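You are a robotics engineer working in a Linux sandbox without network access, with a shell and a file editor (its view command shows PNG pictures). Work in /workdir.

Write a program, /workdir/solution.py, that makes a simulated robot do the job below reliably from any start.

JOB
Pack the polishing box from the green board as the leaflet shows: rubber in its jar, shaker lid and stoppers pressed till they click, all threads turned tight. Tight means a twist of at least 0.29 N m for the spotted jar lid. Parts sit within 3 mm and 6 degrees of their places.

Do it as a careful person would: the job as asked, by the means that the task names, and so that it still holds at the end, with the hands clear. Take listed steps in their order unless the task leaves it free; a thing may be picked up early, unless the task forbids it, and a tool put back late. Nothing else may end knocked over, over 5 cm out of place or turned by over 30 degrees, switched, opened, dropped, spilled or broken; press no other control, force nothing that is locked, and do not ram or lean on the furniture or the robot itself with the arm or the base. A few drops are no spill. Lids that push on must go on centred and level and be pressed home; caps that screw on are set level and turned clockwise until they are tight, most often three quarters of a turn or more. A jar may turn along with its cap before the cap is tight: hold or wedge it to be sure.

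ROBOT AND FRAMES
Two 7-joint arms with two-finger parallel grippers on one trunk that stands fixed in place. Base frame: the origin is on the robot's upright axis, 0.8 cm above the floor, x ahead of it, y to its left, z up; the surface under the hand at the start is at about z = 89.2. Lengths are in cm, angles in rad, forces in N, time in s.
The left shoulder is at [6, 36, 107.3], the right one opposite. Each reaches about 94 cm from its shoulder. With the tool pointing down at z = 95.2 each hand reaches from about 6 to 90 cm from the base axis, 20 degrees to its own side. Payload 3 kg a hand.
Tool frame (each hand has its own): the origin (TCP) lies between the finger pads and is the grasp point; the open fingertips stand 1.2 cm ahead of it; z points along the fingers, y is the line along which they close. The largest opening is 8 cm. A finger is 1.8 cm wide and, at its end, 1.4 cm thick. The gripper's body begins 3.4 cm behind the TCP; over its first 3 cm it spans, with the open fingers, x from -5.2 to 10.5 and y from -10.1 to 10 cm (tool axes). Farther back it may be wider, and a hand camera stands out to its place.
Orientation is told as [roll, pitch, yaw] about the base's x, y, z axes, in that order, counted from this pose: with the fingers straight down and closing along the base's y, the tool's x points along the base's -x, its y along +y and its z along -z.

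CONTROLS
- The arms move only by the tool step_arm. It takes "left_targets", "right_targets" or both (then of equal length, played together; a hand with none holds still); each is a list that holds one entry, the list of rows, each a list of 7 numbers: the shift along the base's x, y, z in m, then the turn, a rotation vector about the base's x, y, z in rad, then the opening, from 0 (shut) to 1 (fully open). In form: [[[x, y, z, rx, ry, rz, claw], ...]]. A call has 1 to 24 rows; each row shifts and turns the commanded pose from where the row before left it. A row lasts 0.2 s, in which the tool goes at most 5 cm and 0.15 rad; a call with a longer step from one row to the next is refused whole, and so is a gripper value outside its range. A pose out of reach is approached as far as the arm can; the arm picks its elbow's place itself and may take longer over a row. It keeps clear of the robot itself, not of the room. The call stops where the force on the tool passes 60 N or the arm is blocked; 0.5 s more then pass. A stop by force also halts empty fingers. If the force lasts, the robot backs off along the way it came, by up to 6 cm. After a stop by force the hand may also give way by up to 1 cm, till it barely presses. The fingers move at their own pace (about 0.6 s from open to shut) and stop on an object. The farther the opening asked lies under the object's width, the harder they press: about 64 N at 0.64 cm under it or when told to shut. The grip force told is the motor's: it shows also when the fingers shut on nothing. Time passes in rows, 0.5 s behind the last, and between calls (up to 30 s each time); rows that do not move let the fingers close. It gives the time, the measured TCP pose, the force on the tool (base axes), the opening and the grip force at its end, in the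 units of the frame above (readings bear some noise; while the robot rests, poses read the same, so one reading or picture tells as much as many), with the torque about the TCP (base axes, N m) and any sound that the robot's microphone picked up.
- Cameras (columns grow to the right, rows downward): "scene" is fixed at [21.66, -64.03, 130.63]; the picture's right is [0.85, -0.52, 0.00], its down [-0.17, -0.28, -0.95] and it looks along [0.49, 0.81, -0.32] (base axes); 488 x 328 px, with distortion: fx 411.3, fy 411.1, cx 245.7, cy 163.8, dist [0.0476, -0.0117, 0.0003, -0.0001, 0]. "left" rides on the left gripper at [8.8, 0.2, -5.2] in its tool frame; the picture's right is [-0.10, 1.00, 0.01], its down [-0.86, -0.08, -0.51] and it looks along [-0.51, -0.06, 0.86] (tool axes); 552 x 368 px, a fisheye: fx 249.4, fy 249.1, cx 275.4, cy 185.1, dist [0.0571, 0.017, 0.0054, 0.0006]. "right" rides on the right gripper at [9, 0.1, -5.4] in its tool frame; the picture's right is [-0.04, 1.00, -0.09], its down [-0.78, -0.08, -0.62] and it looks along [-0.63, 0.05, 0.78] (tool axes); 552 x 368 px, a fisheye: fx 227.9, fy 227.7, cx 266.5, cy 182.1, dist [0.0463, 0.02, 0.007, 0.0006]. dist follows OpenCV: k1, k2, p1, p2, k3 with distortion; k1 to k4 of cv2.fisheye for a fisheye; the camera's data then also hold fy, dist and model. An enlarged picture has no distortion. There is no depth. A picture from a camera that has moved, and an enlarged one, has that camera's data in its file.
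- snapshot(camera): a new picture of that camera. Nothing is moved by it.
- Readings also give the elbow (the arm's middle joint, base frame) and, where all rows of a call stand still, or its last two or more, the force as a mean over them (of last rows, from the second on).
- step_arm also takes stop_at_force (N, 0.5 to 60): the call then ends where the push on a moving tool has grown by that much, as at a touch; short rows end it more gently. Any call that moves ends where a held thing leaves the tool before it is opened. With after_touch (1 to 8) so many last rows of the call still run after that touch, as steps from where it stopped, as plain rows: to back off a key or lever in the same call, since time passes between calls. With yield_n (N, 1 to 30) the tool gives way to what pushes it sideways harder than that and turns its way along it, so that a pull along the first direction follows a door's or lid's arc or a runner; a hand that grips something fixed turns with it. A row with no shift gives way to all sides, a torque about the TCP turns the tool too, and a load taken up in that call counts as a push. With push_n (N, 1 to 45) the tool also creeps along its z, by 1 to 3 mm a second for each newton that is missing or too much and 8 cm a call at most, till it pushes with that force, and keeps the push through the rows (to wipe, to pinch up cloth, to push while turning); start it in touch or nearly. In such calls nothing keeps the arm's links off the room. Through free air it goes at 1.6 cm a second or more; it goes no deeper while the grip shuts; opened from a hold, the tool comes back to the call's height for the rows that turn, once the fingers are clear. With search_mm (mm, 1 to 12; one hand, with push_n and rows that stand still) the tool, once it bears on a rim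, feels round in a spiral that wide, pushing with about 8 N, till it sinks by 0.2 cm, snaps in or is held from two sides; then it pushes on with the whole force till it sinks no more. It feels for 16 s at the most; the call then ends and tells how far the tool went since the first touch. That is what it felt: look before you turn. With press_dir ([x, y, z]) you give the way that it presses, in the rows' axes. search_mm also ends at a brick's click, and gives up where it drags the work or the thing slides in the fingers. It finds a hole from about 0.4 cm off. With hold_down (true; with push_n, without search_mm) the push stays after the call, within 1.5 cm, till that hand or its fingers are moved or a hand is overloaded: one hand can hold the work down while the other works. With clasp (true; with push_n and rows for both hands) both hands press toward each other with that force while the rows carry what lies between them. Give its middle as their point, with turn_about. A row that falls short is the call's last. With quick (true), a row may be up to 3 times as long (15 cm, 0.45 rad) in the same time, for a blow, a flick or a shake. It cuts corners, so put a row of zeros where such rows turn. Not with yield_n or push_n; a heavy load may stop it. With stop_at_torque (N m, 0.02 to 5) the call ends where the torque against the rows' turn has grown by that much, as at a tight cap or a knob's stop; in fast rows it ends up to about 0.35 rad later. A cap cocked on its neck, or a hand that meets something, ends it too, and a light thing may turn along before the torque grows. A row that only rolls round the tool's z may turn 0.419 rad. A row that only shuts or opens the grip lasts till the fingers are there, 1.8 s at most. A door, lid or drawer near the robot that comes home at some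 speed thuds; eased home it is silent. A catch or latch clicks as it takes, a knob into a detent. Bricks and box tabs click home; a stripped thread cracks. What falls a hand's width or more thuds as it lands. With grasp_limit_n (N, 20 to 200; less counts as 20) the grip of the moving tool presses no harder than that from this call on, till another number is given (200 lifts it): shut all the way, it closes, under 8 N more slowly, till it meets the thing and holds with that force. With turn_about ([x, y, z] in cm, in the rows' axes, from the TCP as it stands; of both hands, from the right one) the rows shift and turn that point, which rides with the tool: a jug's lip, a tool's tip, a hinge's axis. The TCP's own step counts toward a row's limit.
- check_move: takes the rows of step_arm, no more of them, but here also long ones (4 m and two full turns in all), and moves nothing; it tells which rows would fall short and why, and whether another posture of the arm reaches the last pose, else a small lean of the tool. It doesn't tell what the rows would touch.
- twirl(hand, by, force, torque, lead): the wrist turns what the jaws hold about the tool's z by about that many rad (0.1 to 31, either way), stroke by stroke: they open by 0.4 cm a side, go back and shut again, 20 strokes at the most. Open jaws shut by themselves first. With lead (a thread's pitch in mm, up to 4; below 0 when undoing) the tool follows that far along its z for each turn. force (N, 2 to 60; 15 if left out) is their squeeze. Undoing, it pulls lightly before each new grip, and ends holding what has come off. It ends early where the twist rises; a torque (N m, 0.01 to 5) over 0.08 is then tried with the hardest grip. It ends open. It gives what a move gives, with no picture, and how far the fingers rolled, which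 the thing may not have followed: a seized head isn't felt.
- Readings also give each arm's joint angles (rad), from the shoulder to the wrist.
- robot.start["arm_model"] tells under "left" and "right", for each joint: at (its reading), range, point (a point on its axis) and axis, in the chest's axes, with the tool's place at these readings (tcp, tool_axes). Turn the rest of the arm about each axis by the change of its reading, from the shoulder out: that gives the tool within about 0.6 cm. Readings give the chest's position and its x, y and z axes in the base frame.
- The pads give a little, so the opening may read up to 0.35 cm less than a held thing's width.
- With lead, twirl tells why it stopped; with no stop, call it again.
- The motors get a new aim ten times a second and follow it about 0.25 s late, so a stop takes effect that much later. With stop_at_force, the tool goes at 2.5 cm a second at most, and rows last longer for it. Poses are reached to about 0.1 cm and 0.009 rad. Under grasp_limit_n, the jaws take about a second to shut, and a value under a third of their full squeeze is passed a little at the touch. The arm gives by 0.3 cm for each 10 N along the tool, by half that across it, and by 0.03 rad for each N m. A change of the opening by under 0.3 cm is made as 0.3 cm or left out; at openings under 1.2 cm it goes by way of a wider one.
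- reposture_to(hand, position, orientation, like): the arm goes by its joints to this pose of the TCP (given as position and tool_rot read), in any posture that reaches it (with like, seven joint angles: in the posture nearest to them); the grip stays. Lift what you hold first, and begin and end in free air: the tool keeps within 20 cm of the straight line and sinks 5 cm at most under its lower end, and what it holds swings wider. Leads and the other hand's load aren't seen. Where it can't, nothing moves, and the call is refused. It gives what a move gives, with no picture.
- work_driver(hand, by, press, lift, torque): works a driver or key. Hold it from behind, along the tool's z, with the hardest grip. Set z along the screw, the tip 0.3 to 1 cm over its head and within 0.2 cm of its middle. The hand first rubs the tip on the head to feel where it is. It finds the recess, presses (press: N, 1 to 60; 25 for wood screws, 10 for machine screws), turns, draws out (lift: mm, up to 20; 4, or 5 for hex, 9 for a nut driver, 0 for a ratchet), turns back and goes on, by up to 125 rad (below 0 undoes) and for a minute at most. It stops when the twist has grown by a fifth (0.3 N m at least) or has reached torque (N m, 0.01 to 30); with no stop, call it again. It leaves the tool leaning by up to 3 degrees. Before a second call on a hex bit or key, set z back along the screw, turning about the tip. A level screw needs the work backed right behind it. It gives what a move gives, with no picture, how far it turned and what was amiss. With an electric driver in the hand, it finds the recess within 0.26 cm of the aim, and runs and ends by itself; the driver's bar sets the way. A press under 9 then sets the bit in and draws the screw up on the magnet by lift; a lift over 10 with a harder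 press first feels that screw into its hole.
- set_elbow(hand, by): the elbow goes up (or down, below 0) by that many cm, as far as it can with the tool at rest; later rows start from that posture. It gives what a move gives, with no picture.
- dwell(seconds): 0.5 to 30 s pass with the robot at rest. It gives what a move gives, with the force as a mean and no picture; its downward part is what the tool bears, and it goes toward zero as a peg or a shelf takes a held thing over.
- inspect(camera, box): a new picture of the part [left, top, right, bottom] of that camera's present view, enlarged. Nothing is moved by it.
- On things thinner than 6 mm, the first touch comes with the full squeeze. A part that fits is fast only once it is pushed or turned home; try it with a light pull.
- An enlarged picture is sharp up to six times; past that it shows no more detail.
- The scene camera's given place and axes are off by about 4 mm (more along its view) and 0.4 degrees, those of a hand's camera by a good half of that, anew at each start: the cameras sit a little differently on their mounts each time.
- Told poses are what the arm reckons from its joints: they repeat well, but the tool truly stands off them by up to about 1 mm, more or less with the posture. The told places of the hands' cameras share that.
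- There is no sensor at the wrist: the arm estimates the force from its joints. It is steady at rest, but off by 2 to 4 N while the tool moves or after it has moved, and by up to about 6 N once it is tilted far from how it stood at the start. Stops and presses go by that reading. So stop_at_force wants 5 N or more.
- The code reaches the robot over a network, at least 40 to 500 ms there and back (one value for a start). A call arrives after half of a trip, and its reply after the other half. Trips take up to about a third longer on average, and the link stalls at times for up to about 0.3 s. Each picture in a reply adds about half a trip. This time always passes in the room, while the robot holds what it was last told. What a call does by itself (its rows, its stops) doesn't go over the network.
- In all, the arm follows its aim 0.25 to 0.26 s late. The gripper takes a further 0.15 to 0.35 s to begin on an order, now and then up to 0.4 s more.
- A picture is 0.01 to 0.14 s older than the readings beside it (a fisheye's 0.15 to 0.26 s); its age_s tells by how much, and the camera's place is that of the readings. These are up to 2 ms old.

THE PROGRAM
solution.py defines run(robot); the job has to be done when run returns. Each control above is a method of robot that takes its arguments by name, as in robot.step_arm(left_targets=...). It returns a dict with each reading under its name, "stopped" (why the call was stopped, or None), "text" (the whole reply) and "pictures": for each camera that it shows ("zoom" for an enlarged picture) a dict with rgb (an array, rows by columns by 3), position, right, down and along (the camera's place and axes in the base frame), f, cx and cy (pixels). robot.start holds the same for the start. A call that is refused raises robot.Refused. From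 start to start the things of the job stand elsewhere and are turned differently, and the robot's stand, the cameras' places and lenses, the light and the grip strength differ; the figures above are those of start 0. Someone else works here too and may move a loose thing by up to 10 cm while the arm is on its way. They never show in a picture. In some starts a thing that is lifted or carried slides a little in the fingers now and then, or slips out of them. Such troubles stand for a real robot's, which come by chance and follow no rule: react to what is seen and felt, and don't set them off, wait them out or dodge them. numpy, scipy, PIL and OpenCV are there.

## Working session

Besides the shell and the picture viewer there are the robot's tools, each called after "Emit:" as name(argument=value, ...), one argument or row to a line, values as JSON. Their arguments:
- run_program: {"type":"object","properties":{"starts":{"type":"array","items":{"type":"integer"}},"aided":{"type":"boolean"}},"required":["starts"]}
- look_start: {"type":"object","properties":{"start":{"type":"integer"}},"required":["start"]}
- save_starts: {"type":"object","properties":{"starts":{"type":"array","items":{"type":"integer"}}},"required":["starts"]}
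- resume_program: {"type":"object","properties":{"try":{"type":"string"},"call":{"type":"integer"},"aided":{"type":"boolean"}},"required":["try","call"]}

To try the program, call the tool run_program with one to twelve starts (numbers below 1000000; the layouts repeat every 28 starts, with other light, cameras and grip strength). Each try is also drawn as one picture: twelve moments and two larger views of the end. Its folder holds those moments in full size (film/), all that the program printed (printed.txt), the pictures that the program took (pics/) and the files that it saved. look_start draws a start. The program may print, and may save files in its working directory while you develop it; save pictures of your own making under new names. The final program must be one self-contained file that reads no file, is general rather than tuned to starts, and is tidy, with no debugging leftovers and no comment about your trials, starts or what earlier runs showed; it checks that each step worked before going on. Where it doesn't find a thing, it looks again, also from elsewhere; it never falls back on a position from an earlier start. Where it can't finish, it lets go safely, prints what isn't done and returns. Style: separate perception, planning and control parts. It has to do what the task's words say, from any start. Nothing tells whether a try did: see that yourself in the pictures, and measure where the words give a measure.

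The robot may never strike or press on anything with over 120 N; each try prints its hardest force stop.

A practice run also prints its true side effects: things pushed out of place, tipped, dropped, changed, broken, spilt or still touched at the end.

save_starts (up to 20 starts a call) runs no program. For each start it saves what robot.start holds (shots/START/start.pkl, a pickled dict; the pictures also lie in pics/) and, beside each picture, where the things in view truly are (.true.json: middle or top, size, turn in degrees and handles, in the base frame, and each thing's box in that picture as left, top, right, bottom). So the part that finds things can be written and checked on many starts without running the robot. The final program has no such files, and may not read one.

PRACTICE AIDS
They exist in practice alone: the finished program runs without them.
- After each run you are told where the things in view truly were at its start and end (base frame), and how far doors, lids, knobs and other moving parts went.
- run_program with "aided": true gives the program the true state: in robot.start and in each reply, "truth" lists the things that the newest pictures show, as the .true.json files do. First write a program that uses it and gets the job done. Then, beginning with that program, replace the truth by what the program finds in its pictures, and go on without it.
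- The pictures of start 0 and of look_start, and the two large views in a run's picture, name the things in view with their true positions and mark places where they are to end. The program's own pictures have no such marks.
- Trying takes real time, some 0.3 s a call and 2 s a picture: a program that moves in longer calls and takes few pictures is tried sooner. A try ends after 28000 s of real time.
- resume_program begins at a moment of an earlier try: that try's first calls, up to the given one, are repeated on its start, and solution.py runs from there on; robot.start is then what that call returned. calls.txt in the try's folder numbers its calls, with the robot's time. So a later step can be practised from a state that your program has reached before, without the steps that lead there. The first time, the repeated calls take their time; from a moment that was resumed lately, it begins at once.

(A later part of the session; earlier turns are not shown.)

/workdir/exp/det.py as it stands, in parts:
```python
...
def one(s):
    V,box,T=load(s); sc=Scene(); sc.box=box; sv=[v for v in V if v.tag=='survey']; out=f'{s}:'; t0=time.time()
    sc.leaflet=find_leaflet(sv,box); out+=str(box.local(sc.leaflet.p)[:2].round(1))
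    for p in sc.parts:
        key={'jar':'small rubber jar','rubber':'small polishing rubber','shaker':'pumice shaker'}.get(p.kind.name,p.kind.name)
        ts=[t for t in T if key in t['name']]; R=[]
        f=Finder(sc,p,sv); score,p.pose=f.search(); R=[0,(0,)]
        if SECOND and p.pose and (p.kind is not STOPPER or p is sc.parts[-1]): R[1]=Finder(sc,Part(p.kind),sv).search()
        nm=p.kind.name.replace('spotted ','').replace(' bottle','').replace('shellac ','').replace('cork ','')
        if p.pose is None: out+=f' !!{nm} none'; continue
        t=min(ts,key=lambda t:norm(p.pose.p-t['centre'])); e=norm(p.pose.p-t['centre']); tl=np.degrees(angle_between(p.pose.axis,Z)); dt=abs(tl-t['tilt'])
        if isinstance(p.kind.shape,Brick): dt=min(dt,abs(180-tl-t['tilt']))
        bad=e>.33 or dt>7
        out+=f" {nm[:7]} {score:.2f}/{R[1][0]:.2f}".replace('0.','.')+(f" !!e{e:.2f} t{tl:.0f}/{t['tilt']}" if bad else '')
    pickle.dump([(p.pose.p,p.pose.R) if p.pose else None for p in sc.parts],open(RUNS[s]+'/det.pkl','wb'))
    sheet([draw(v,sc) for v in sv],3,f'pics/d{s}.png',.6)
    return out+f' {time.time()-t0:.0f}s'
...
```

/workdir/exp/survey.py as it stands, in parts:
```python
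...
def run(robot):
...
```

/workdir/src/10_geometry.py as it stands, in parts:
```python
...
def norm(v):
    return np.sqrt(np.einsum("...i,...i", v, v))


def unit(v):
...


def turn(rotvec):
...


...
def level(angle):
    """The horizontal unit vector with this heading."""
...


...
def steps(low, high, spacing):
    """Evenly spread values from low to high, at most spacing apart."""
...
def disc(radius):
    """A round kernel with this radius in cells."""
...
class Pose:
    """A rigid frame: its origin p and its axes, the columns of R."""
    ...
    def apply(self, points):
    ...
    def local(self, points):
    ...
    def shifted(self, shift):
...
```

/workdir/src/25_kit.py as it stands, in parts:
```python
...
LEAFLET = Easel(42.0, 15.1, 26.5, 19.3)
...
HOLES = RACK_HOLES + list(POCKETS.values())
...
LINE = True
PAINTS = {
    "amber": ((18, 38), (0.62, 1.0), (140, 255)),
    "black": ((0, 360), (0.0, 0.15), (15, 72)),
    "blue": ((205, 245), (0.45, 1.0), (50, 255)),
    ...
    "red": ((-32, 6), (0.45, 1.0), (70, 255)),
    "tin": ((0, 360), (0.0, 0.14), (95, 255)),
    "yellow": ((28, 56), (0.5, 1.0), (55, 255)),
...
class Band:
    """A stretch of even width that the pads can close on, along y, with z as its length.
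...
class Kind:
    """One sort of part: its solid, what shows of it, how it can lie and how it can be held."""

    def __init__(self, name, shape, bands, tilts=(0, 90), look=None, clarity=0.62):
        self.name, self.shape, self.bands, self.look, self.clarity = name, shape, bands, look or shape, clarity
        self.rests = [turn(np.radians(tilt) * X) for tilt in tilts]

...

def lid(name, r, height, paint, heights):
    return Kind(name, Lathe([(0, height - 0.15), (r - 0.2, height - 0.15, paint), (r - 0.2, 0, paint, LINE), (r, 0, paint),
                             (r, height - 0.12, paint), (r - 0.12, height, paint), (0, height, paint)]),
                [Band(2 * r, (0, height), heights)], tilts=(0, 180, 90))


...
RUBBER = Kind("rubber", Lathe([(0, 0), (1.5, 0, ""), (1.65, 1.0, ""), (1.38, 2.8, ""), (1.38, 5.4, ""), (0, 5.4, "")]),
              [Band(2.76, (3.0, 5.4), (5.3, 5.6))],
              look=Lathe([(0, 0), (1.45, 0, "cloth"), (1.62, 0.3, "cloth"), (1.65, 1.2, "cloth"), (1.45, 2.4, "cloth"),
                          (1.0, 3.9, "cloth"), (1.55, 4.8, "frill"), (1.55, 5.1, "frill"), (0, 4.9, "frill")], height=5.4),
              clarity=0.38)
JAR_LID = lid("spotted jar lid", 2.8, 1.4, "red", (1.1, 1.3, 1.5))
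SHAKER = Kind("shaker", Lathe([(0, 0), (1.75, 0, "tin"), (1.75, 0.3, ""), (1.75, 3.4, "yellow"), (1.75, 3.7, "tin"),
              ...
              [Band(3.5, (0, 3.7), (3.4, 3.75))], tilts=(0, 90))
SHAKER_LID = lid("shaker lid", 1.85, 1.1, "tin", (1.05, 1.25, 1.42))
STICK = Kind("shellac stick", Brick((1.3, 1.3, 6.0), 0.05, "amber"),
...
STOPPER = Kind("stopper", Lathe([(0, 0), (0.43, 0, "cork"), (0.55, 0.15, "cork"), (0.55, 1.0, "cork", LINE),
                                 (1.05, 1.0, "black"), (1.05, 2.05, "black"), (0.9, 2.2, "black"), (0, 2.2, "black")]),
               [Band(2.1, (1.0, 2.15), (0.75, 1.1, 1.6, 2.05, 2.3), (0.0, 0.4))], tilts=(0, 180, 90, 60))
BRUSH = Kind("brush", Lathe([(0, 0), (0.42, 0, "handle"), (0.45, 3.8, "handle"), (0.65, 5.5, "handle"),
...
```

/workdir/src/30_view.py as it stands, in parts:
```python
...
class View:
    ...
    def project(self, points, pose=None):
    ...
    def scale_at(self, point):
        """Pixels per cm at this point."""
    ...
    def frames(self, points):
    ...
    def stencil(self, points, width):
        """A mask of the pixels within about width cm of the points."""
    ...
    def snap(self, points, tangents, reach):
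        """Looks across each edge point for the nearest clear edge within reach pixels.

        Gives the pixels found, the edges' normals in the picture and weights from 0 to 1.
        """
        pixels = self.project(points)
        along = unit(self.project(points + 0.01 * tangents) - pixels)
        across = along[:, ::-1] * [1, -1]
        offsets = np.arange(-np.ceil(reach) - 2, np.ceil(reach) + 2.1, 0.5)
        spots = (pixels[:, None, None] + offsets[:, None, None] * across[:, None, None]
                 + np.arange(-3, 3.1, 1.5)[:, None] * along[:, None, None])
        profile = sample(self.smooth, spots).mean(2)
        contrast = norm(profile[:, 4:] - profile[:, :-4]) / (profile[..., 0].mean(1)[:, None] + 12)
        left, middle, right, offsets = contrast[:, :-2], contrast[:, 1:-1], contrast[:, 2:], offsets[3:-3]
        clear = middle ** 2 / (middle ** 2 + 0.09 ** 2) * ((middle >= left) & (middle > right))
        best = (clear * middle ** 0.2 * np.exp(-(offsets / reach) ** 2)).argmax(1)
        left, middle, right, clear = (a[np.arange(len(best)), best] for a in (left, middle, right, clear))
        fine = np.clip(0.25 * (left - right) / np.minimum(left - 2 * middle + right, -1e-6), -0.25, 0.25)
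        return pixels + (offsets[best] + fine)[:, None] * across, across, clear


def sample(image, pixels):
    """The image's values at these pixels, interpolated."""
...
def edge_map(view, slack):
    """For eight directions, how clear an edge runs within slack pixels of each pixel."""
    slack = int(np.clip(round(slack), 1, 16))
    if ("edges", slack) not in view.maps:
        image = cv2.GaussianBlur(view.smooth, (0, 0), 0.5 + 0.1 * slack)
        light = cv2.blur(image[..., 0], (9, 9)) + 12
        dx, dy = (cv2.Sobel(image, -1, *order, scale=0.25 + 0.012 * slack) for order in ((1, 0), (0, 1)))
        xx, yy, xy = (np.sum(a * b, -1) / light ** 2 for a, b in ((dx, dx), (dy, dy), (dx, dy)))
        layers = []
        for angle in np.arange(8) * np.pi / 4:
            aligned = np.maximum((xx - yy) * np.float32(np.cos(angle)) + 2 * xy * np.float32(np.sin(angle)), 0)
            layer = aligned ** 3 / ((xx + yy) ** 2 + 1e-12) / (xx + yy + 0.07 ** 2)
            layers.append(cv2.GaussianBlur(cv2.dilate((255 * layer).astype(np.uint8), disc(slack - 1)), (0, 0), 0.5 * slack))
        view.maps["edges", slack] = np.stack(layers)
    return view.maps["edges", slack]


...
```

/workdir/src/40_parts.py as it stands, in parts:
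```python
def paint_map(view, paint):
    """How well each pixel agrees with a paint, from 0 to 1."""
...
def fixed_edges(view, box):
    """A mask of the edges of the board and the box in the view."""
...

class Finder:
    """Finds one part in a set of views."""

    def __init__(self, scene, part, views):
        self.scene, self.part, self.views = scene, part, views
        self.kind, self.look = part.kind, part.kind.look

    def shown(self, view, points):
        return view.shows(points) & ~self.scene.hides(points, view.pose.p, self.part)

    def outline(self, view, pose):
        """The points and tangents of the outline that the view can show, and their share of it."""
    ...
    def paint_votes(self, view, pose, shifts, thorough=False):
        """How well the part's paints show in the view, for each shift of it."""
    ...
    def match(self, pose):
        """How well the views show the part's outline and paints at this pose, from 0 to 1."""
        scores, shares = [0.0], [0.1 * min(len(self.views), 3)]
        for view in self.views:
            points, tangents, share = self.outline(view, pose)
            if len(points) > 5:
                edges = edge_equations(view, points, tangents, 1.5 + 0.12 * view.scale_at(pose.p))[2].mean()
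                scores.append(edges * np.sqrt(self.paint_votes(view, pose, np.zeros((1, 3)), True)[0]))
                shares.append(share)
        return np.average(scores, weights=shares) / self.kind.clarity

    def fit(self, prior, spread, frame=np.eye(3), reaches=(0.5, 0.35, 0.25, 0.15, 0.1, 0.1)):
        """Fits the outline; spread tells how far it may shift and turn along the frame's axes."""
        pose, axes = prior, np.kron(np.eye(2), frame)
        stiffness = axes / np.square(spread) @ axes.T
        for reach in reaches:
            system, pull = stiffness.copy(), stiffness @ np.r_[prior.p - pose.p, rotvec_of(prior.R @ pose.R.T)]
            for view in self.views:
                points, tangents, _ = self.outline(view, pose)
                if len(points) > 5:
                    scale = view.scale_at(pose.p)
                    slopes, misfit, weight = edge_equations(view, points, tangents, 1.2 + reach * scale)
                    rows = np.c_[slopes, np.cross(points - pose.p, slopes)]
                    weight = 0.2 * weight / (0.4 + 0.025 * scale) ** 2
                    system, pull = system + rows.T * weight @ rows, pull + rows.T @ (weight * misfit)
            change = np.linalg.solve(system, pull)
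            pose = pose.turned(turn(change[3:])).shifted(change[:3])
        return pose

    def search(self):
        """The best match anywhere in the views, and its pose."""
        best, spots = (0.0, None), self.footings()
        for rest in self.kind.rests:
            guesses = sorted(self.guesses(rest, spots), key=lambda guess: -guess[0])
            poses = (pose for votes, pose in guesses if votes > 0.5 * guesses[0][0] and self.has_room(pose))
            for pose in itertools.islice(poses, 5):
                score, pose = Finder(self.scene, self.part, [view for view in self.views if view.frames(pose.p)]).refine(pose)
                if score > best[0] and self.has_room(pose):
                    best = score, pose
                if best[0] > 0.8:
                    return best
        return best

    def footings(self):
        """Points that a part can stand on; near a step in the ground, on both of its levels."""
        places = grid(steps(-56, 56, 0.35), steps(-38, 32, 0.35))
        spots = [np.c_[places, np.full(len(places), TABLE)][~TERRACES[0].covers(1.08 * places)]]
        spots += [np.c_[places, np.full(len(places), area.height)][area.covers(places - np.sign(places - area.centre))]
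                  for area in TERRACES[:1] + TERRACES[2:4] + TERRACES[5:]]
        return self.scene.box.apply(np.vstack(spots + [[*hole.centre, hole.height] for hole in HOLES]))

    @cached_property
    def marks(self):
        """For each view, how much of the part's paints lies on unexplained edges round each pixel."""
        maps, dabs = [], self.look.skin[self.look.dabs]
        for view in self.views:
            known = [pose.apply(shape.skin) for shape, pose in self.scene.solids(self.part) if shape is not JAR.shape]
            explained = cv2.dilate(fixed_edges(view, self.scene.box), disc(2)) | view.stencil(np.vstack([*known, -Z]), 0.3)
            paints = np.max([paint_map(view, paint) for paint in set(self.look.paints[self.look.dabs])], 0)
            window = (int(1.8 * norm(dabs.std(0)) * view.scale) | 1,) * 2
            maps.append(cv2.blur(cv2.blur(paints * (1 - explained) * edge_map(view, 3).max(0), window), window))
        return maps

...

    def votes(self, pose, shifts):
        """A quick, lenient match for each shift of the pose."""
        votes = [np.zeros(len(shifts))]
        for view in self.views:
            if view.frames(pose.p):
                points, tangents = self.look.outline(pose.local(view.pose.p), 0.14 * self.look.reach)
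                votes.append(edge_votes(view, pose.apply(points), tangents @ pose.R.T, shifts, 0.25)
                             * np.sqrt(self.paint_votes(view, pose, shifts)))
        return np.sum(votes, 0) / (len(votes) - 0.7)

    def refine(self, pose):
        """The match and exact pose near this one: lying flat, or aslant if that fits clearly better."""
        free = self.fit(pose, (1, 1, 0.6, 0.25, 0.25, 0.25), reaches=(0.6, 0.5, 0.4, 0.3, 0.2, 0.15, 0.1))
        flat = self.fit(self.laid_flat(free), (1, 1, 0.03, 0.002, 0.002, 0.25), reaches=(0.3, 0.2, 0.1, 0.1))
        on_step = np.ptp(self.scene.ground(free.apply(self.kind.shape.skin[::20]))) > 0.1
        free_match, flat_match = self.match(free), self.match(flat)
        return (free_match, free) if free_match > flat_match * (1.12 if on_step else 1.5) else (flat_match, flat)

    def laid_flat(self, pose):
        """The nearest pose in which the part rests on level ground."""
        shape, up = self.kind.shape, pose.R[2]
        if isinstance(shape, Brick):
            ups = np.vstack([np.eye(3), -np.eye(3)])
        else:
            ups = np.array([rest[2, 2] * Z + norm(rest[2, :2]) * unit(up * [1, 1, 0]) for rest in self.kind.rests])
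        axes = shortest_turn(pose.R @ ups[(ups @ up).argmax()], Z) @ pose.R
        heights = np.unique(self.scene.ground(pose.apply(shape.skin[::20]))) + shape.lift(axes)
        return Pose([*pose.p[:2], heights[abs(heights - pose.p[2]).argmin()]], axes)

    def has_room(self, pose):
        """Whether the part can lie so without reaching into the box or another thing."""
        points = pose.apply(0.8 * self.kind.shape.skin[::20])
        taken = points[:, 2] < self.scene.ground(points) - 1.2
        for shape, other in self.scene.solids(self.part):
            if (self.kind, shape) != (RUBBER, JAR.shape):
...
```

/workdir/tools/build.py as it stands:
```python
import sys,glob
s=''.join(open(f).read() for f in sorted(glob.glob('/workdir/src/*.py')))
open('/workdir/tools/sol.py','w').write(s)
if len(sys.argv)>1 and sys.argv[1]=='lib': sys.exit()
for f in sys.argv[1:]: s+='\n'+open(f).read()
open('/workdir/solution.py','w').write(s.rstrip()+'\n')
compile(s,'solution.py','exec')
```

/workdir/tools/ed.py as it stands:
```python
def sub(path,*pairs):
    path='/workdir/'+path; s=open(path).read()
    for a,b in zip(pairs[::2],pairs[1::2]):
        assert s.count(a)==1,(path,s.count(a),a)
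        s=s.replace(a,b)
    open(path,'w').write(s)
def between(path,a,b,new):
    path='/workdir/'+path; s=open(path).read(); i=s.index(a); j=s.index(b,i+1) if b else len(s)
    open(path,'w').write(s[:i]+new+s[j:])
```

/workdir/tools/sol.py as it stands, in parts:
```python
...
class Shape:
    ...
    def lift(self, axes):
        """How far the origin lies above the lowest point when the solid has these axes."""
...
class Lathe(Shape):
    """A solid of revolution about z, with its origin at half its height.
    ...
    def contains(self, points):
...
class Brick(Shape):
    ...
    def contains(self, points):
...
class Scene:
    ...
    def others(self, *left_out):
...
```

View /workdir/pics/a.png

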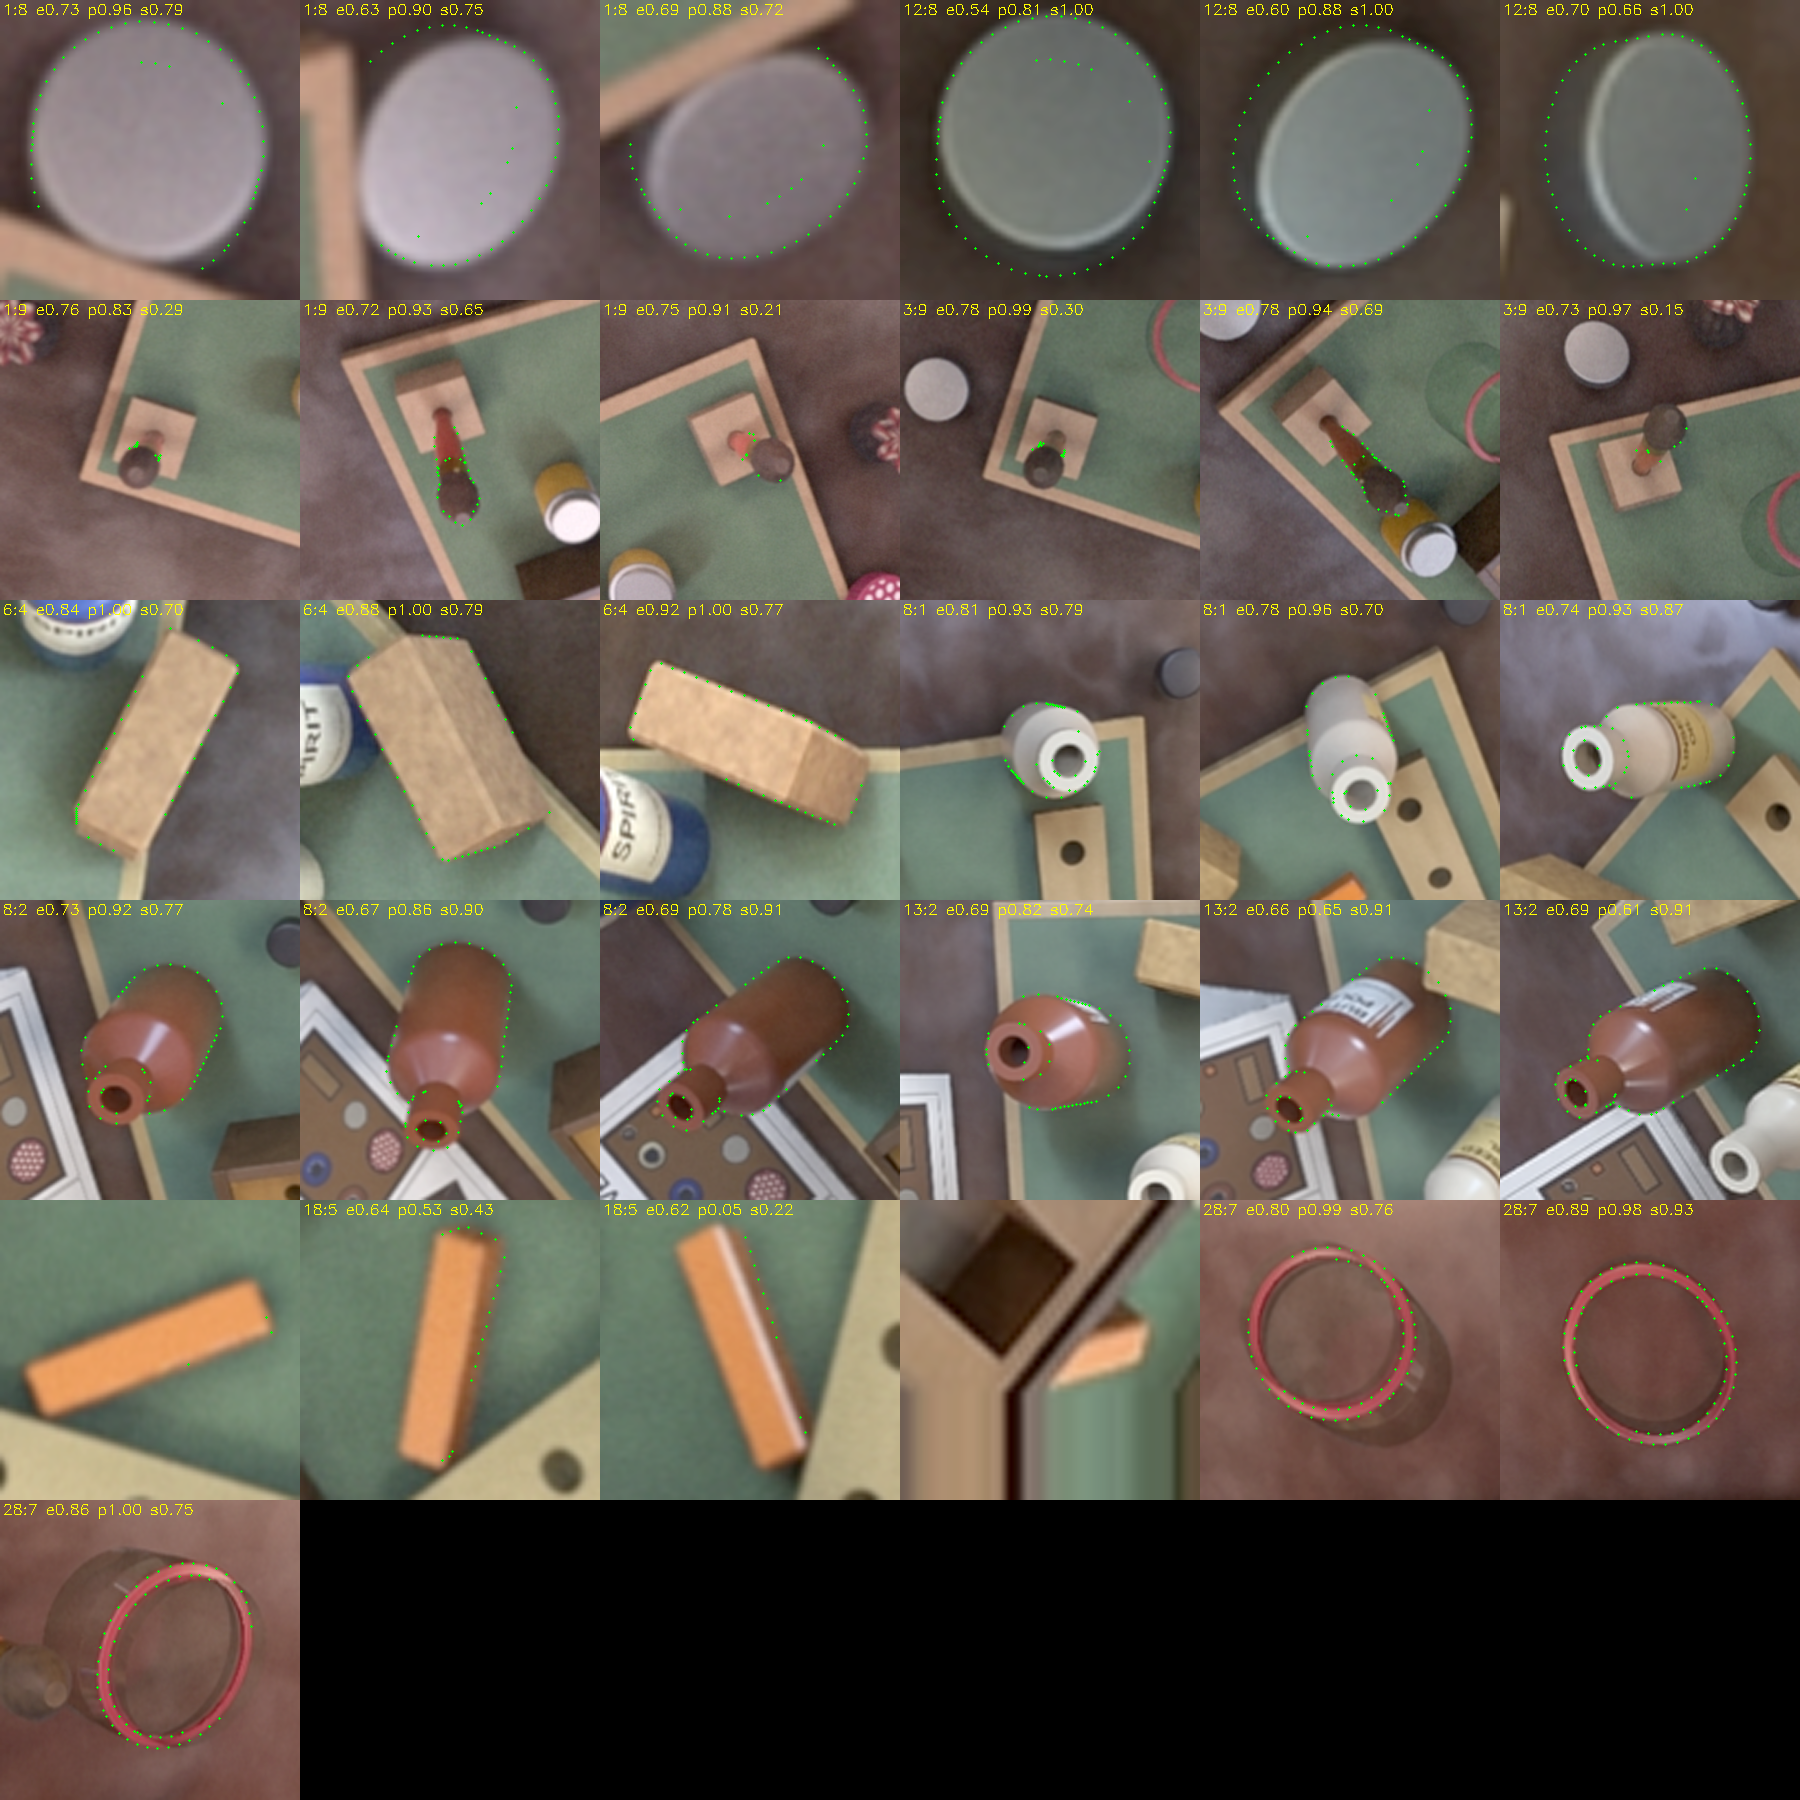

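```bash
cd /workdir && python3 - <<'E'
import sys; sys.path.insert(0,'/workdir/tools')
from ed import *
between('src/40_parts.py','    def search(self):','    def footings','''    def search(self):
        """The best match anywhere in the views, and its pose."""
        spots = self.footings()
        rounds = itertools.zip_longest(*(self.guesses(rest, spots) for rest in self.kind.rests))
        best = 0.0, None
        for count in (4, 8, 16, 60):
            guesses = sorted(filter(None, itertools.chain(*itertools.islice(rounds, count))), key=lambda guess: -guess[0])
            poses = (pose for votes, pose in guesses if votes > 0.4 * self.kind.clarity and self.has_room(pose))
            for pose in itertools.islice(poses, 4):
                score, pose = Finder(self.scene, self.part, [view for view in self.views if view.frames(pose.p)]).refine(pose)
                if score > best[0] and self.has_room(pose):
                    best = score, pose
            if best[0] > SURE:
                break
        return best

''')
between('src/40_parts.py','''        """For each view, how much''','    def votes(self','''        """For each view, how much of the part's paints, and of unexplained edges, lies round each pixel."""
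        def around(image, size):
            window = (int(size) | 1,) * 2
            return cv2.blur(cv2.blur(image.astype(np.float32), window), window).clip(0)

        maps, extent = [], norm(self.look.skin[self.look.dabs].std(0))
        known = np.vstack([part.pose.apply(part.kind.look.skin) for part in self.scene.others(self.part)] + [-Z])
        for view in self.views:
            free = 1 - view.stencil(known, 0.3)
            edges = edge_map(view, 1).max(0) / 255 * free * (1 - cv2.dilate(fixed_edges(view, self.scene.box), disc(1)))
            paints = [around(paint_map(view, paint) * free, 1.8 * extent * view.scale) + 0.005
                      for paint in set(self.look.paints[self.look.dabs])]
            maps.append(np.sqrt(np.max(paints, 0) * np.min(paints, 0)).clip(0, 0.3)
                        * around(edges ** 2, 1.8 * extent * view.scale).clip(0, 0.08))
        return maps

    def guesses(self, rest, spots):
        """The best rough pose in each patch of the ground, likeliest patch first, with its votes."""
        centres = spots + self.kind.shape.lift(rest) * Z
        middles = centres + (self.look.skin[self.look.dabs].mean(0) @ rest[2]) * Z
        seen = np.array([view.frames(middles) for view in self.views])
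        marks = np.array([sample(marks, view.project(middles)) for view, marks in zip(self.views, self.marks)])
        hints = (marks ** 0.25 * seen).sum(0) / (seen.sum(0) + 0.5)
        if isinstance(self.look, Brick):
            headings = np.arange(12) * np.pi / 12
        else:
            headings = [0] if abs(rest[2, 2]) > 0.99 else steps(0, 2 * np.pi, min(1.2 / self.look.reach, 0.5))[1:]
        likely = np.argsort(-hints)[:np.sum(hints > 0.5 * hints.max())]
        for _ in range(88 if len(headings) == 1 else 28):
            if not len(likely):
                break
            shifts = centres[likely] - centres[likely[0]]
            patch = (abs(shifts) < (3.5 if len(headings) == 1 else 2.2)).all(1)
            poses = [Pose(centres[likely[0]], turn(heading * Z) @ rest) for heading in headings]
            votes = np.array([self.votes(pose, shifts[patch]) for pose in poses])
            which, shift = np.unravel_index(votes.argmax(), votes.shape)
            yield votes.max(), poses[which].shifted(shifts[patch][shift])
            likely = likely[~patch]

''')
sub('src/40_parts.py','''        return self.scene.box.apply(np.vstack(spots + [[*hole.centre, hole.height] for hole in HOLES]))
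''','''        spots = self.scene.box.apply(np.vstack(spots + [[*hole.centre, hole.height] for hole in HOLES]))
        if self.scene.leaflet is not None:
            spots = spots[~LEAFLET.contains(self.scene.leaflet.local(spots + Z))]
        return spots[np.sum([view.frames(spots + Z) for view in self.views], 0) >= min(2, len(self.views))]
''','''class Finder:
''','''LIKELY, SURE = 0.5, 0.75


class Finder:
''')
between('src/40_parts.py','    def refine(self','    def laid_flat','''    def refine(self, pose):
        """The match and exact pose near this one: resting flat, or aslant over a step in the ground."""
        loose = (1, 1, 0.6, 0.3, 0.3, 0.3)
        slants = [self.fit(pose, loose, reaches=(0.6, 0.5, 0.4, 0.3, 0.2, 0.15, 0.1))]
        flats = [self.fit(self.laid_flat(start), (1, 1, 0.03, 0.002, 0.002, 0.3)) for start in (pose, slants[0])]
        skin = slants[0].apply(self.kind.shape.skin[::10])
        ground = self.scene.ground(skin)
        if np.ptp(ground) > 0.1:
            uphill = unit((ground - ground.mean()) @ skin * [1, 1, 0])
            slants.append(self.fit(Pose(slants[0].p, turn(0.35 * np.cross(uphill, Z)) @ flats[1].R), loose))
        scored = [(self.match(pose) * (1.0 if self.is_stable(pose) else 0.75), pose) for pose in flats]
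        scored += [(self.match(pose) * (0.9 if np.ptp(ground) > 0.1 and self.is_stable(pose) else 0.7), pose) for pose in slants]
        return max(scored, key=lambda pair: pair[0])

    def is_stable(self, pose):
        """Whether the part rests on the ground all round its middle, without sinking into it."""
        skin = pose.apply(self.kind.shape.skin[::3])
        outward = 0.2 * unit((skin - pose.p) * [1, 1, 0])
        grounds = np.array([self.scene.ground(skin + shift) for shift in (-outward, outward)])
        feet = skin[skin[:, 2] < grounds.max(0) + 0.22] - pose.p
        return (len(feet) > 0 and (skin[:, 2] < grounds.min(0) - 0.3).mean() < 0.01
                and (feet @ level(np.arange(16) * np.pi / 8).T).max(0).min() > -0.15)

''')
between('src/25_kit.py','    return Kind(name, Lathe([(0, height - 0.15)','\n\nJAR =','''    return Kind(name, Lathe([(0, 0), (r - 0.2, 0, paint, LINE), (r, 0, paint), (r, height - 0.1, side),
                             (r - 0.05, height, paint, LINE), (0, height, paint)]),
                [Band(2 * r, (0, height), heights)], tilts=(0, 180, 90))
''')
sub('src/25_kit.py','paint, heights):','paint, side, heights):','"red", (1.1,','"red", "red", (1.1,','"tin", (1.05,','"tin", "", (1.05,',
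'''(1.05, 1.0, "black"), (1.05, 2.05, "black"), (0.9, 2.2, "black"), (0, 2.2, "black")]),''','''(1.05, 1.0, "black", LINE), (1.05, 2.08, "black"), (0.98, 2.2, "black", LINE),
                                 (0, 2.2, "black")]),''','"amber": ((18, 38), (0.62, 1.0)','"amber": ((17, 38), (0.56, 1.0)')
sub('exp/det.py',"R=[0,(0,)]\n","R=[0,(0,)]\n        if score<LIKELY: p.pose=None\n","{nm} none'","{nm} none {score:.2f}'")
E
python3 tools/build.py lib; export OMP_NUM_THREADS=1 OPENBLAS_NUM_THREADS=1; python3 exp/det.py | sed 's#/\.00##g' | sed -E 's/(spirit|oil|polish|jar lid|block|stick|shaker|jar|brush|rubber|stopper) +([0-9.])/\2/g'
```

```text
1:[ 0.1 23.7] .98 1.03 .91 .85 1.11 .91 .93 1.15 1.05 .89 .91 .96 .88 .82 34s
2:[-0.  23.8] 1.04 1.07 .84 .90 1.10 1.14 .82 1.18 !!shaker lid none 0.39 .93 .85 !!e20.55 t0/0 1.10 .85 .80 39s
3:[ 0.  23.7] .91 1.20 .79 .85 1.22 .91 .83 1.10 1.06 !!brush none 0.29 .81 1.05 1.02 .87 33s
4:[ 0.4 23.7] 1.16 1.09 .89 .76 .95 1.13 .81 1.21 .92 .76 .65 !!e9.98 t0/88 .76 .70 .58 49s
5:[ 0.2 23.8] .99 1.07 .83 .95 1.19 .83 .88 1.18 .97 .88 1.03 .84 .76 !!e0.23 t10/0 .62 44s
6:[-0.1 23.8] .87 1.11 .84 .81 1.26 1.19 .85 .85 1.05 !!brush none 0.14 1.14 .80 .66 .54 53s
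7:[-0.2 23.9] .87 .83 .76 1.02 1.03 .95 .77 1.08 1.13 .64 .86 !!e23.74 t0/0 .89 .88 .80 43s
8:[-0.  23.7] 1.09 1.08 .90 .69 1.23 .92 .98 1.30 1.09 .80 .95 .77 1.06 .65 49s
9:[ 1.1 23.8] 1.00 1.17 .89 .89 1.08 1.01 .90 1.09 .93 .87 1.28 .81 .68 .56 43s
10:[-0.2 23.9] .94 1.08 .89 .91 1.18 .83 .62 1.05 .93 .99 .77 !!e25.52 t0/0 .94 .94 .79 41s
11:[ 0.1 23.6] .98 1.06 .96 .59 1.19 .92 .80 1.05 .95 !!brush none 0.34 .98 .99 .83 .77 32s
12:[ 0.  23.8] 1.06 1.05 .83 .89 1.25 .99 .60 1.08 .89 .97 1.14 1.06 .89 .87 !!e0.60 t60/0 29s
13:[ 0.1 23.7] 1.06 1.14 .80 .96 1.08 .99 1.02 1.18 .87 .85 .95 .95 .93 .79 30s
14:[ 0.  23.6] 1.06 .82 .91 .96 1.08 .86 .83 1.15 1.03 .84 .96 .86 .80 .76 39s
15:[ 0.1 23.7] .87 1.03 .77 .89 1.24 1.12 .84 1.18 .94 .76 1.06 .78 .69 .54 !!e0.35 t20/0 49s
16:[ 0.2 23.6] .90 1.13 .91 .71 1.17 .88 .79 .94 1.05 .84 .78 1.01 .83 .74 42s
17:[-0.  23.7] 1.06 .94 .95 .74 1.27 1.23 .81 1.05 1.04 .87 .76 !!e16.70 t0/0 .97 .83 1.13 37s
18:[ 0.1 23.8] .94 1.01 .79 .86 1.17 .96 .79 1.03 .97 !!brush none 0.12 1.12 .76 .89 .74 52s
19:[-0.  23.8] .98 .93 .85 .91 1.17 .85 .77 .93 1.00 .83 1.19 .93 .83 .82 41s
21:[-0.2 23.9] .82 1.02 .75 1.01 1.17 1.02 .97 1.24 !!shaker lid none 0.43 .93 .86 !!e25.31 t0/0 .73 .71 !!stopper none 0.48 58s
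26:[ 0.1 23.7] 1.09 1.13 1.08 .72 1.23 .94 .97 .99 .88 .81 .91 !!e0.34 t0/0 1.00 .92 .91 39s
28:[-2.  23.8] 1.04 1.14 .88 1.02 1.16 1.00 .79 1.22 .98 .84 .93 1.12 .83 .80 41s
```

```bash
cd /workdir && python3 exp/dbg.py 2:8 21:8 21:13 15:13 12:13 6:13 11:3 4:10 3:9 18:9
```

```text
2:8 shaker lid [-29.49  13.94  -0.02] tilt 21 votes [0.37] match 0.51 ref 0.48 [ 0.01  0.04 -0.03] True 88 [(12, 0.25, 83.5), (15, 0.32, 0.7)]
21:8 shaker lid [-26.72  13.67   0.28] tilt 33 votes [0.3] match 0.36 ref 0.42 [ 0.03  0.1  -0.02] True 88 [(30, 0.26, 1.0), (32, 0.28, 45.0), (58, 0.26, 31.3)]
21:13 stopper [ 27.47 -14.5   -0.12] tilt 0 votes [0.45] match 0.49 ref 0.49 [-0.01  0.01  0.02] True 88 [(0, 0.44, 0.2), (3, 0.27, 62.0)]
15:13 stopper [30.24 -9.11 -0.08] tilt 0 votes [0.57] match 0.43 ref 0.54 [-0.09  0.32  0.02] True 88 [(0, 0.55, 0.3), (9, 0.11, 3.0), (44, 0.28, 56.3), (79, 0.1, 2.9)]
12:13 stopper [16.59 10.53  1.08] tilt 0 votes [0.61] match 0.85 ref 0.86 [-0.03 -0.    0.01] True 88 [(0, 0.57, 0.3), (1, 0.35, 17.5)]
6:13 stopper [30.55 -8.57 -0.08] tilt 0 votes [0.6] match 0.56 ref 0.54 [-0.01  0.1  -0.03] True 88 [(0, 0.58, 0.1), (5, 0.26, 69.6)]
11:3 spotted jar lid [-20.28  -7.75   0.68] tilt 0 votes [0.5] match 0.56 ref 0.63 [-0.02 -0.06  0.01] True 68 [(0, 0.46, 0.2), (1, 0.13, 2.3), (2, 0.08, 2.6)]
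4:10 rubber [-35.34  16.22   0.42] tilt 88 votes [0.41] match 0.66 ref 0.52 [-0.11 -0.1   0.28] True 28 [(16, 0.4, 0.3), (17, 0.39, 9.4), (18, 0.36, 0.3)]
3:9 brush [-25.57  -8.88   6.28] tilt 0 votes [0.63] match 0.79 ref 0.99 [-0.   -0.07  0.02] True 88 [(30, 0.27, 11.9), (54, 0.24, 19.5)]
18:9 brush [-25.49  -8.84   6.32] tilt 0 votes [0.61] match 0.84 ref 0.89 [-0.04 -0.03 -0.02] True 88 [(48, 0.24, 44.6), (54, 0.24, 20.3)]
```

View /workdir/pics/a.png

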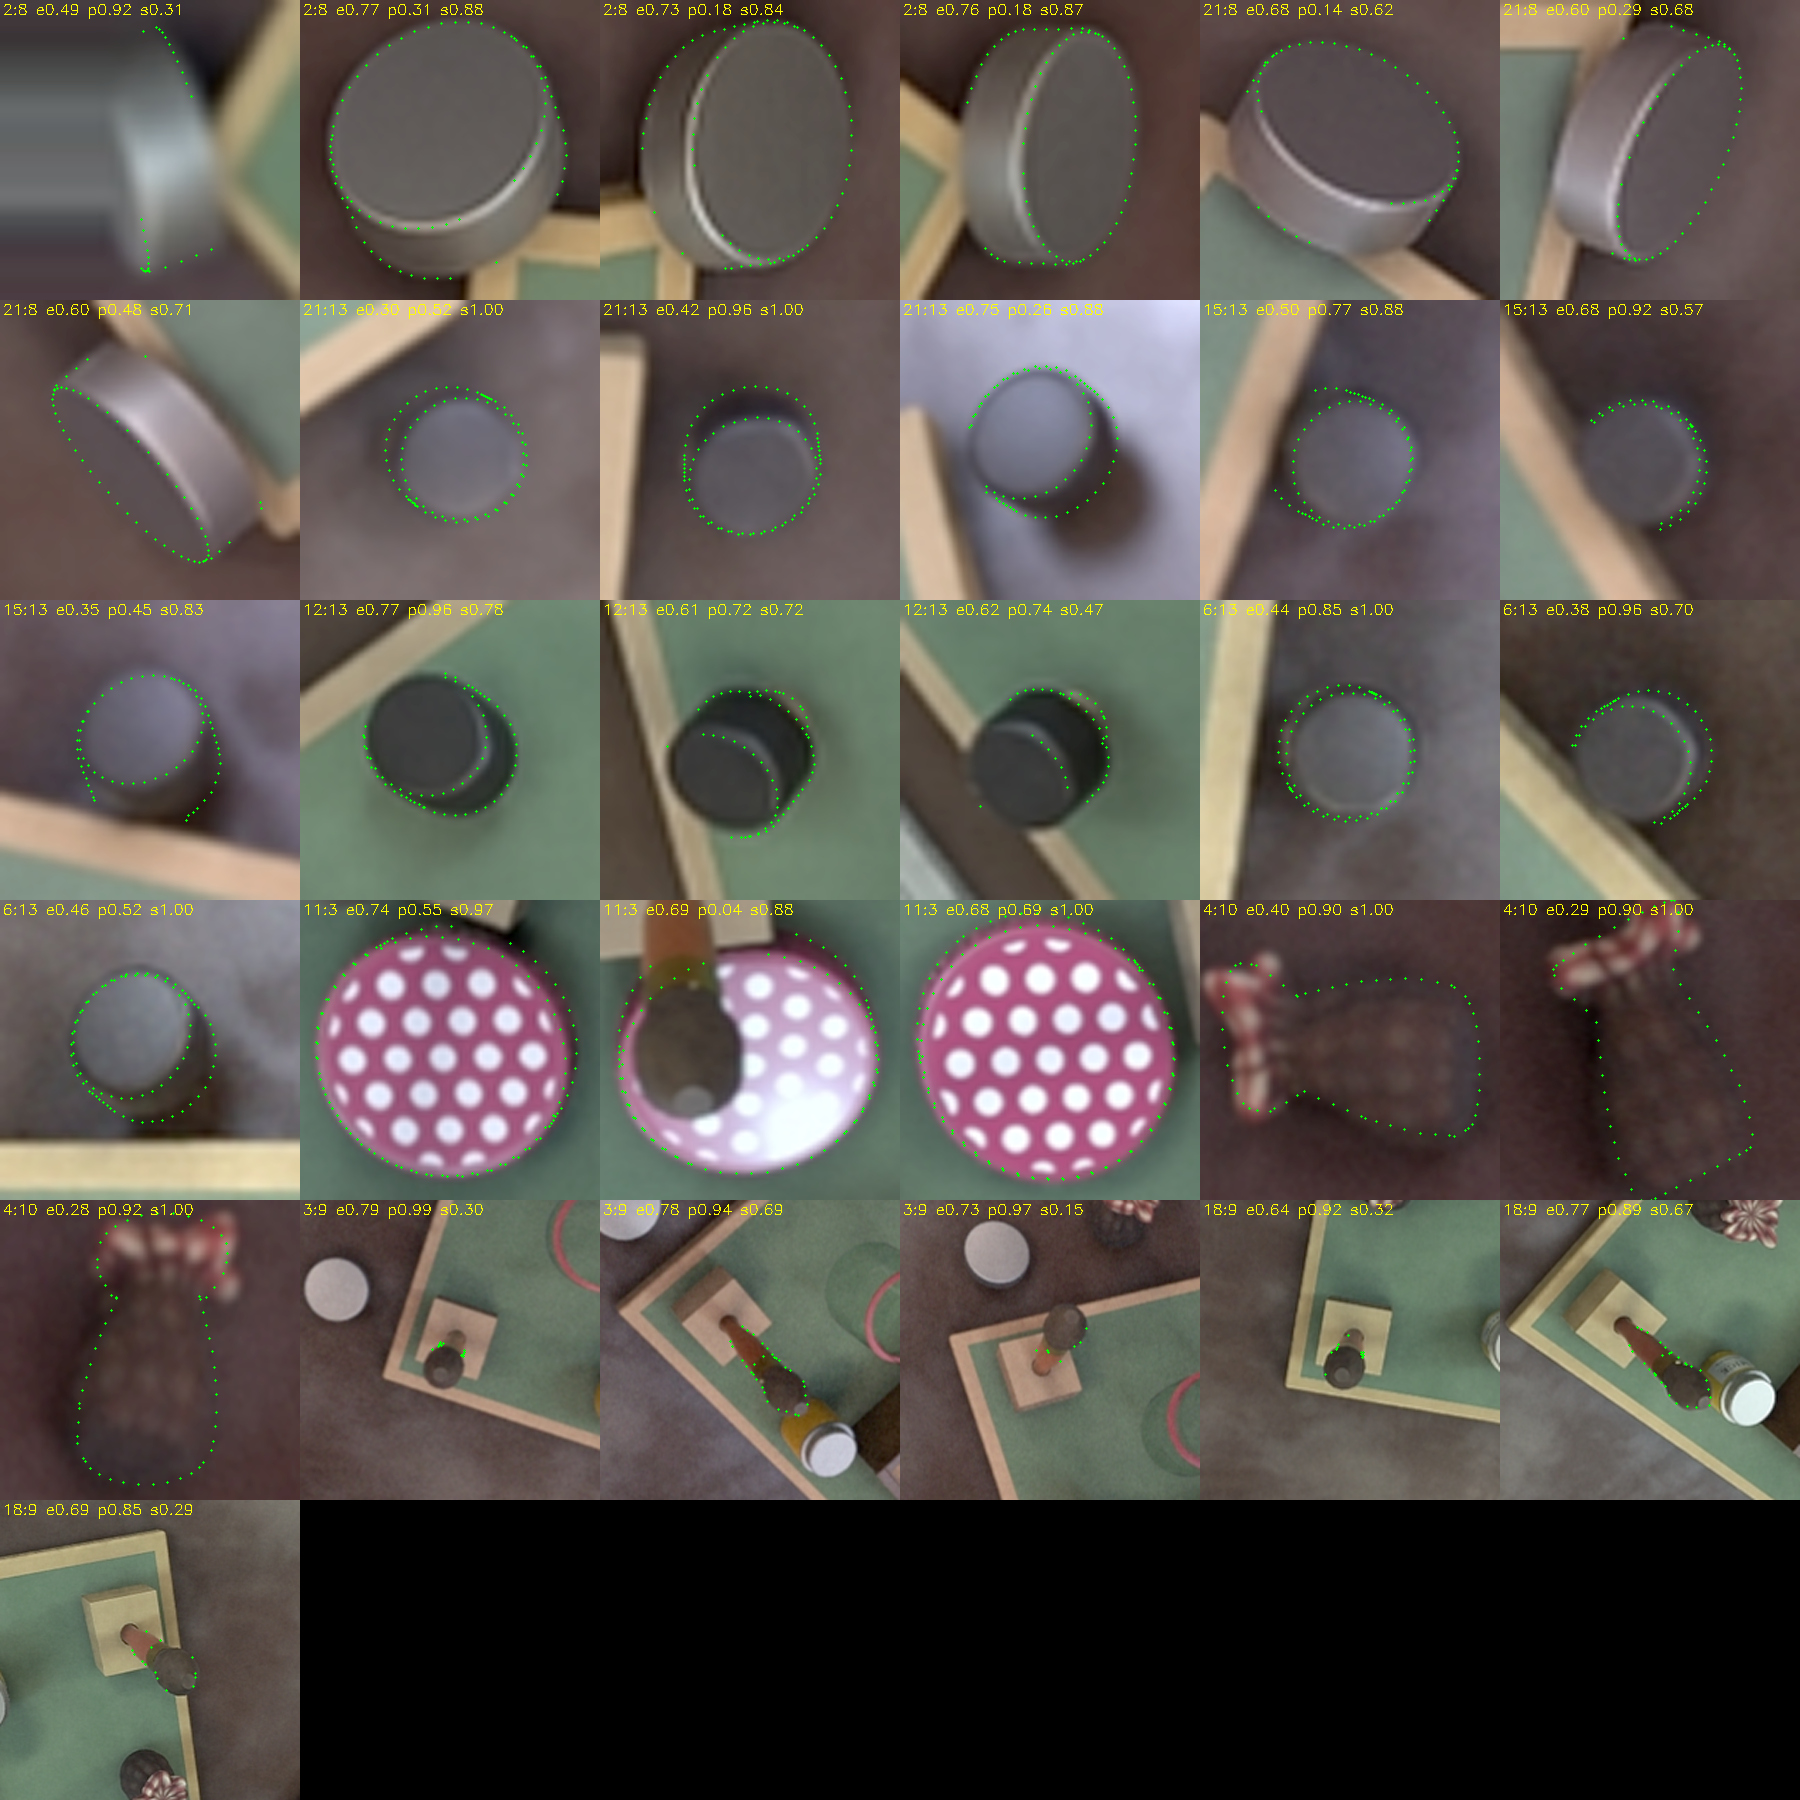

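```bash
cd /workdir && python3 - <<'E'
import sys; sys.path.insert(0,'/workdir/tools')
from ed import *
sub('src/25_kit.py','(0.0, 0.15), (15, 72))','(0.0, 0.15), (15, 95))','(0.0, 0.14), (95, 255))','(0.0, 0.15), (62, 255))','"spotted jar lid", 2.8,','"spotted jar lid", 2.75,',
'clarity=0.62):','clarity=0.65):','clarity=0.38','clarity=0.4','tilts=(0, 180, 90, 60))','tilts=(0, 180, 90, 60), clarity=0.6)')
sub('src/30_view.py','0.09 ** 2','0.07 ** 2')
sub('src/40_parts.py','''        rounds = itertools.zip_longest(*(self.guesses(rest, spots) for rest in self.kind.rests))
''','''        rounds = itertools.zip_longest(self.hole_guesses(), *(self.guesses(rest, spots) for rest in self.kind.rests))
''','''np.vstack(spots + [[*hole.centre, hole.height] for hole in HOLES])''','np.vstack(spots)',
'''    def votes(self''','''    def hole_guesses(self):
        """The part standing in each hole, with the votes for that, best first."""
        poses = [self.scene.box * Pose([*hole.centre, hole.height + self.kind.shape.height / 2]) for hole in HOLES]
        return sorted([(self.votes(pose, np.zeros((1, 3)))[0], pose) for pose in poses], key=lambda guess: -guess[0])

    def votes(self''','''                scores.append(edges * np.sqrt(self.paint_votes(view, pose, np.zeros((1, 3)), True)[0]))
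''','''                paints = self.paint_votes(view, pose, np.zeros((1, 3)), True)[0]
                scores.append(edges * np.sqrt(paints) * (self.ends_there(view, points) if self.kind is RUBBER else 1))
''','''    def fit(self''','''    @staticmethod
    def ends_there(view, outline):
        """Near 1 if no frill shows round the outline, as it would for a larger rubber."""
        pixels = view.project(outline)
        ways = level(np.arange(32) * np.pi / 16)[:, :2]
        ring = pixels[(pixels @ ways.T).argmax(0)] + 0.9 * view.scale_at(outline[0]) * ways
        return (1 - sample(paint_map(view, "frill"), ring).mean()) ** 3

    def fit(self''')
E
python3 tools/build.py lib; export OMP_NUM_THREADS=1 OPENBLAS_NUM_THREADS=1; python3 -c "
import sys; sys.path.insert(0,'exp')
import det,cProfile,pstats
cProfile.run('print(det.one(6))','/tmp/p'); pstats.Stats('/tmp/p').sort_stats('cumtime').print_stats(28)" | cut -c1-150 | sed 's#/workdir/tools/##' | tail -36
```

```text
         12464409 function calls (12463970 primitive calls) in 49.565 seconds

   Ordered by: cumulative time
   List reduced from 674 to 28 due to restriction <28>

   ncalls  tottime  percall  cumtime  percall filename:lineno(function)
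     11/1    0.000    0.000   49.569   49.569 {built-in method builtins.exec}
        1    0.003    0.003   49.565   49.565 /workdir/exp/det.py:10(one)
       14    0.003    0.000   47.357    3.383 sol.py:877(search)
      615    0.773    0.001   33.017    0.054 sol.py:922(guesses)
     4062    0.220    0.000   32.020    0.008 sol.py:950(votes)
    15374    3.253    0.000   15.273    0.001 sol.py:823(paint_votes)
       53    0.003    0.000   12.030    0.227 sol.py:960(refine)
    14826    4.264    0.000   11.982    0.001 sol.py:646(edge_votes)
      175    0.106    0.001    9.638    0.055 sol.py:859(fit)
   124981    6.718    0.000    9.473    0.000 sol.py:563(project)
    70349    2.896    0.000    6.668    0.000 sol.py:126(hides)
     4025    0.100    0.000    5.967    0.001 sol.py:816(outline)
   588979    5.963    0.000    5.963    0.000 {method 'reduce' of 'numpy.ufunc' objects}
    17365    1.202    0.000    5.484    0.000 sol.py:201(outline)
     4035    0.147    0.000    4.294    0.001 sol.py:657(edge_equations)
     4573    0.015    0.000    4.182    0.001 sol.py:813(shown)
    30483    0.254    0.000    4.030    0.000 sol.py:621(sample)
     4035    1.239    0.000    3.781    0.001 sol.py:600(snap)
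     4573    0.239    0.000    3.243    0.001 sol.py:530(hides)
   295812    3.191    0.000    3.231    0.000 sol.py:101(local)
    50365    0.034    0.000    2.444    0.000 {method 'all' of 'numpy.ndarray' objects}
      175    0.007    0.000    2.174    0.012 sol.py:839(match)
        1    0.002    0.002    1.878    1.878 show.py:3(sheet)
    38616    0.034    0.000    1.849    0.000 {method 'mean' of 'numpy.ndarray' objects}
```

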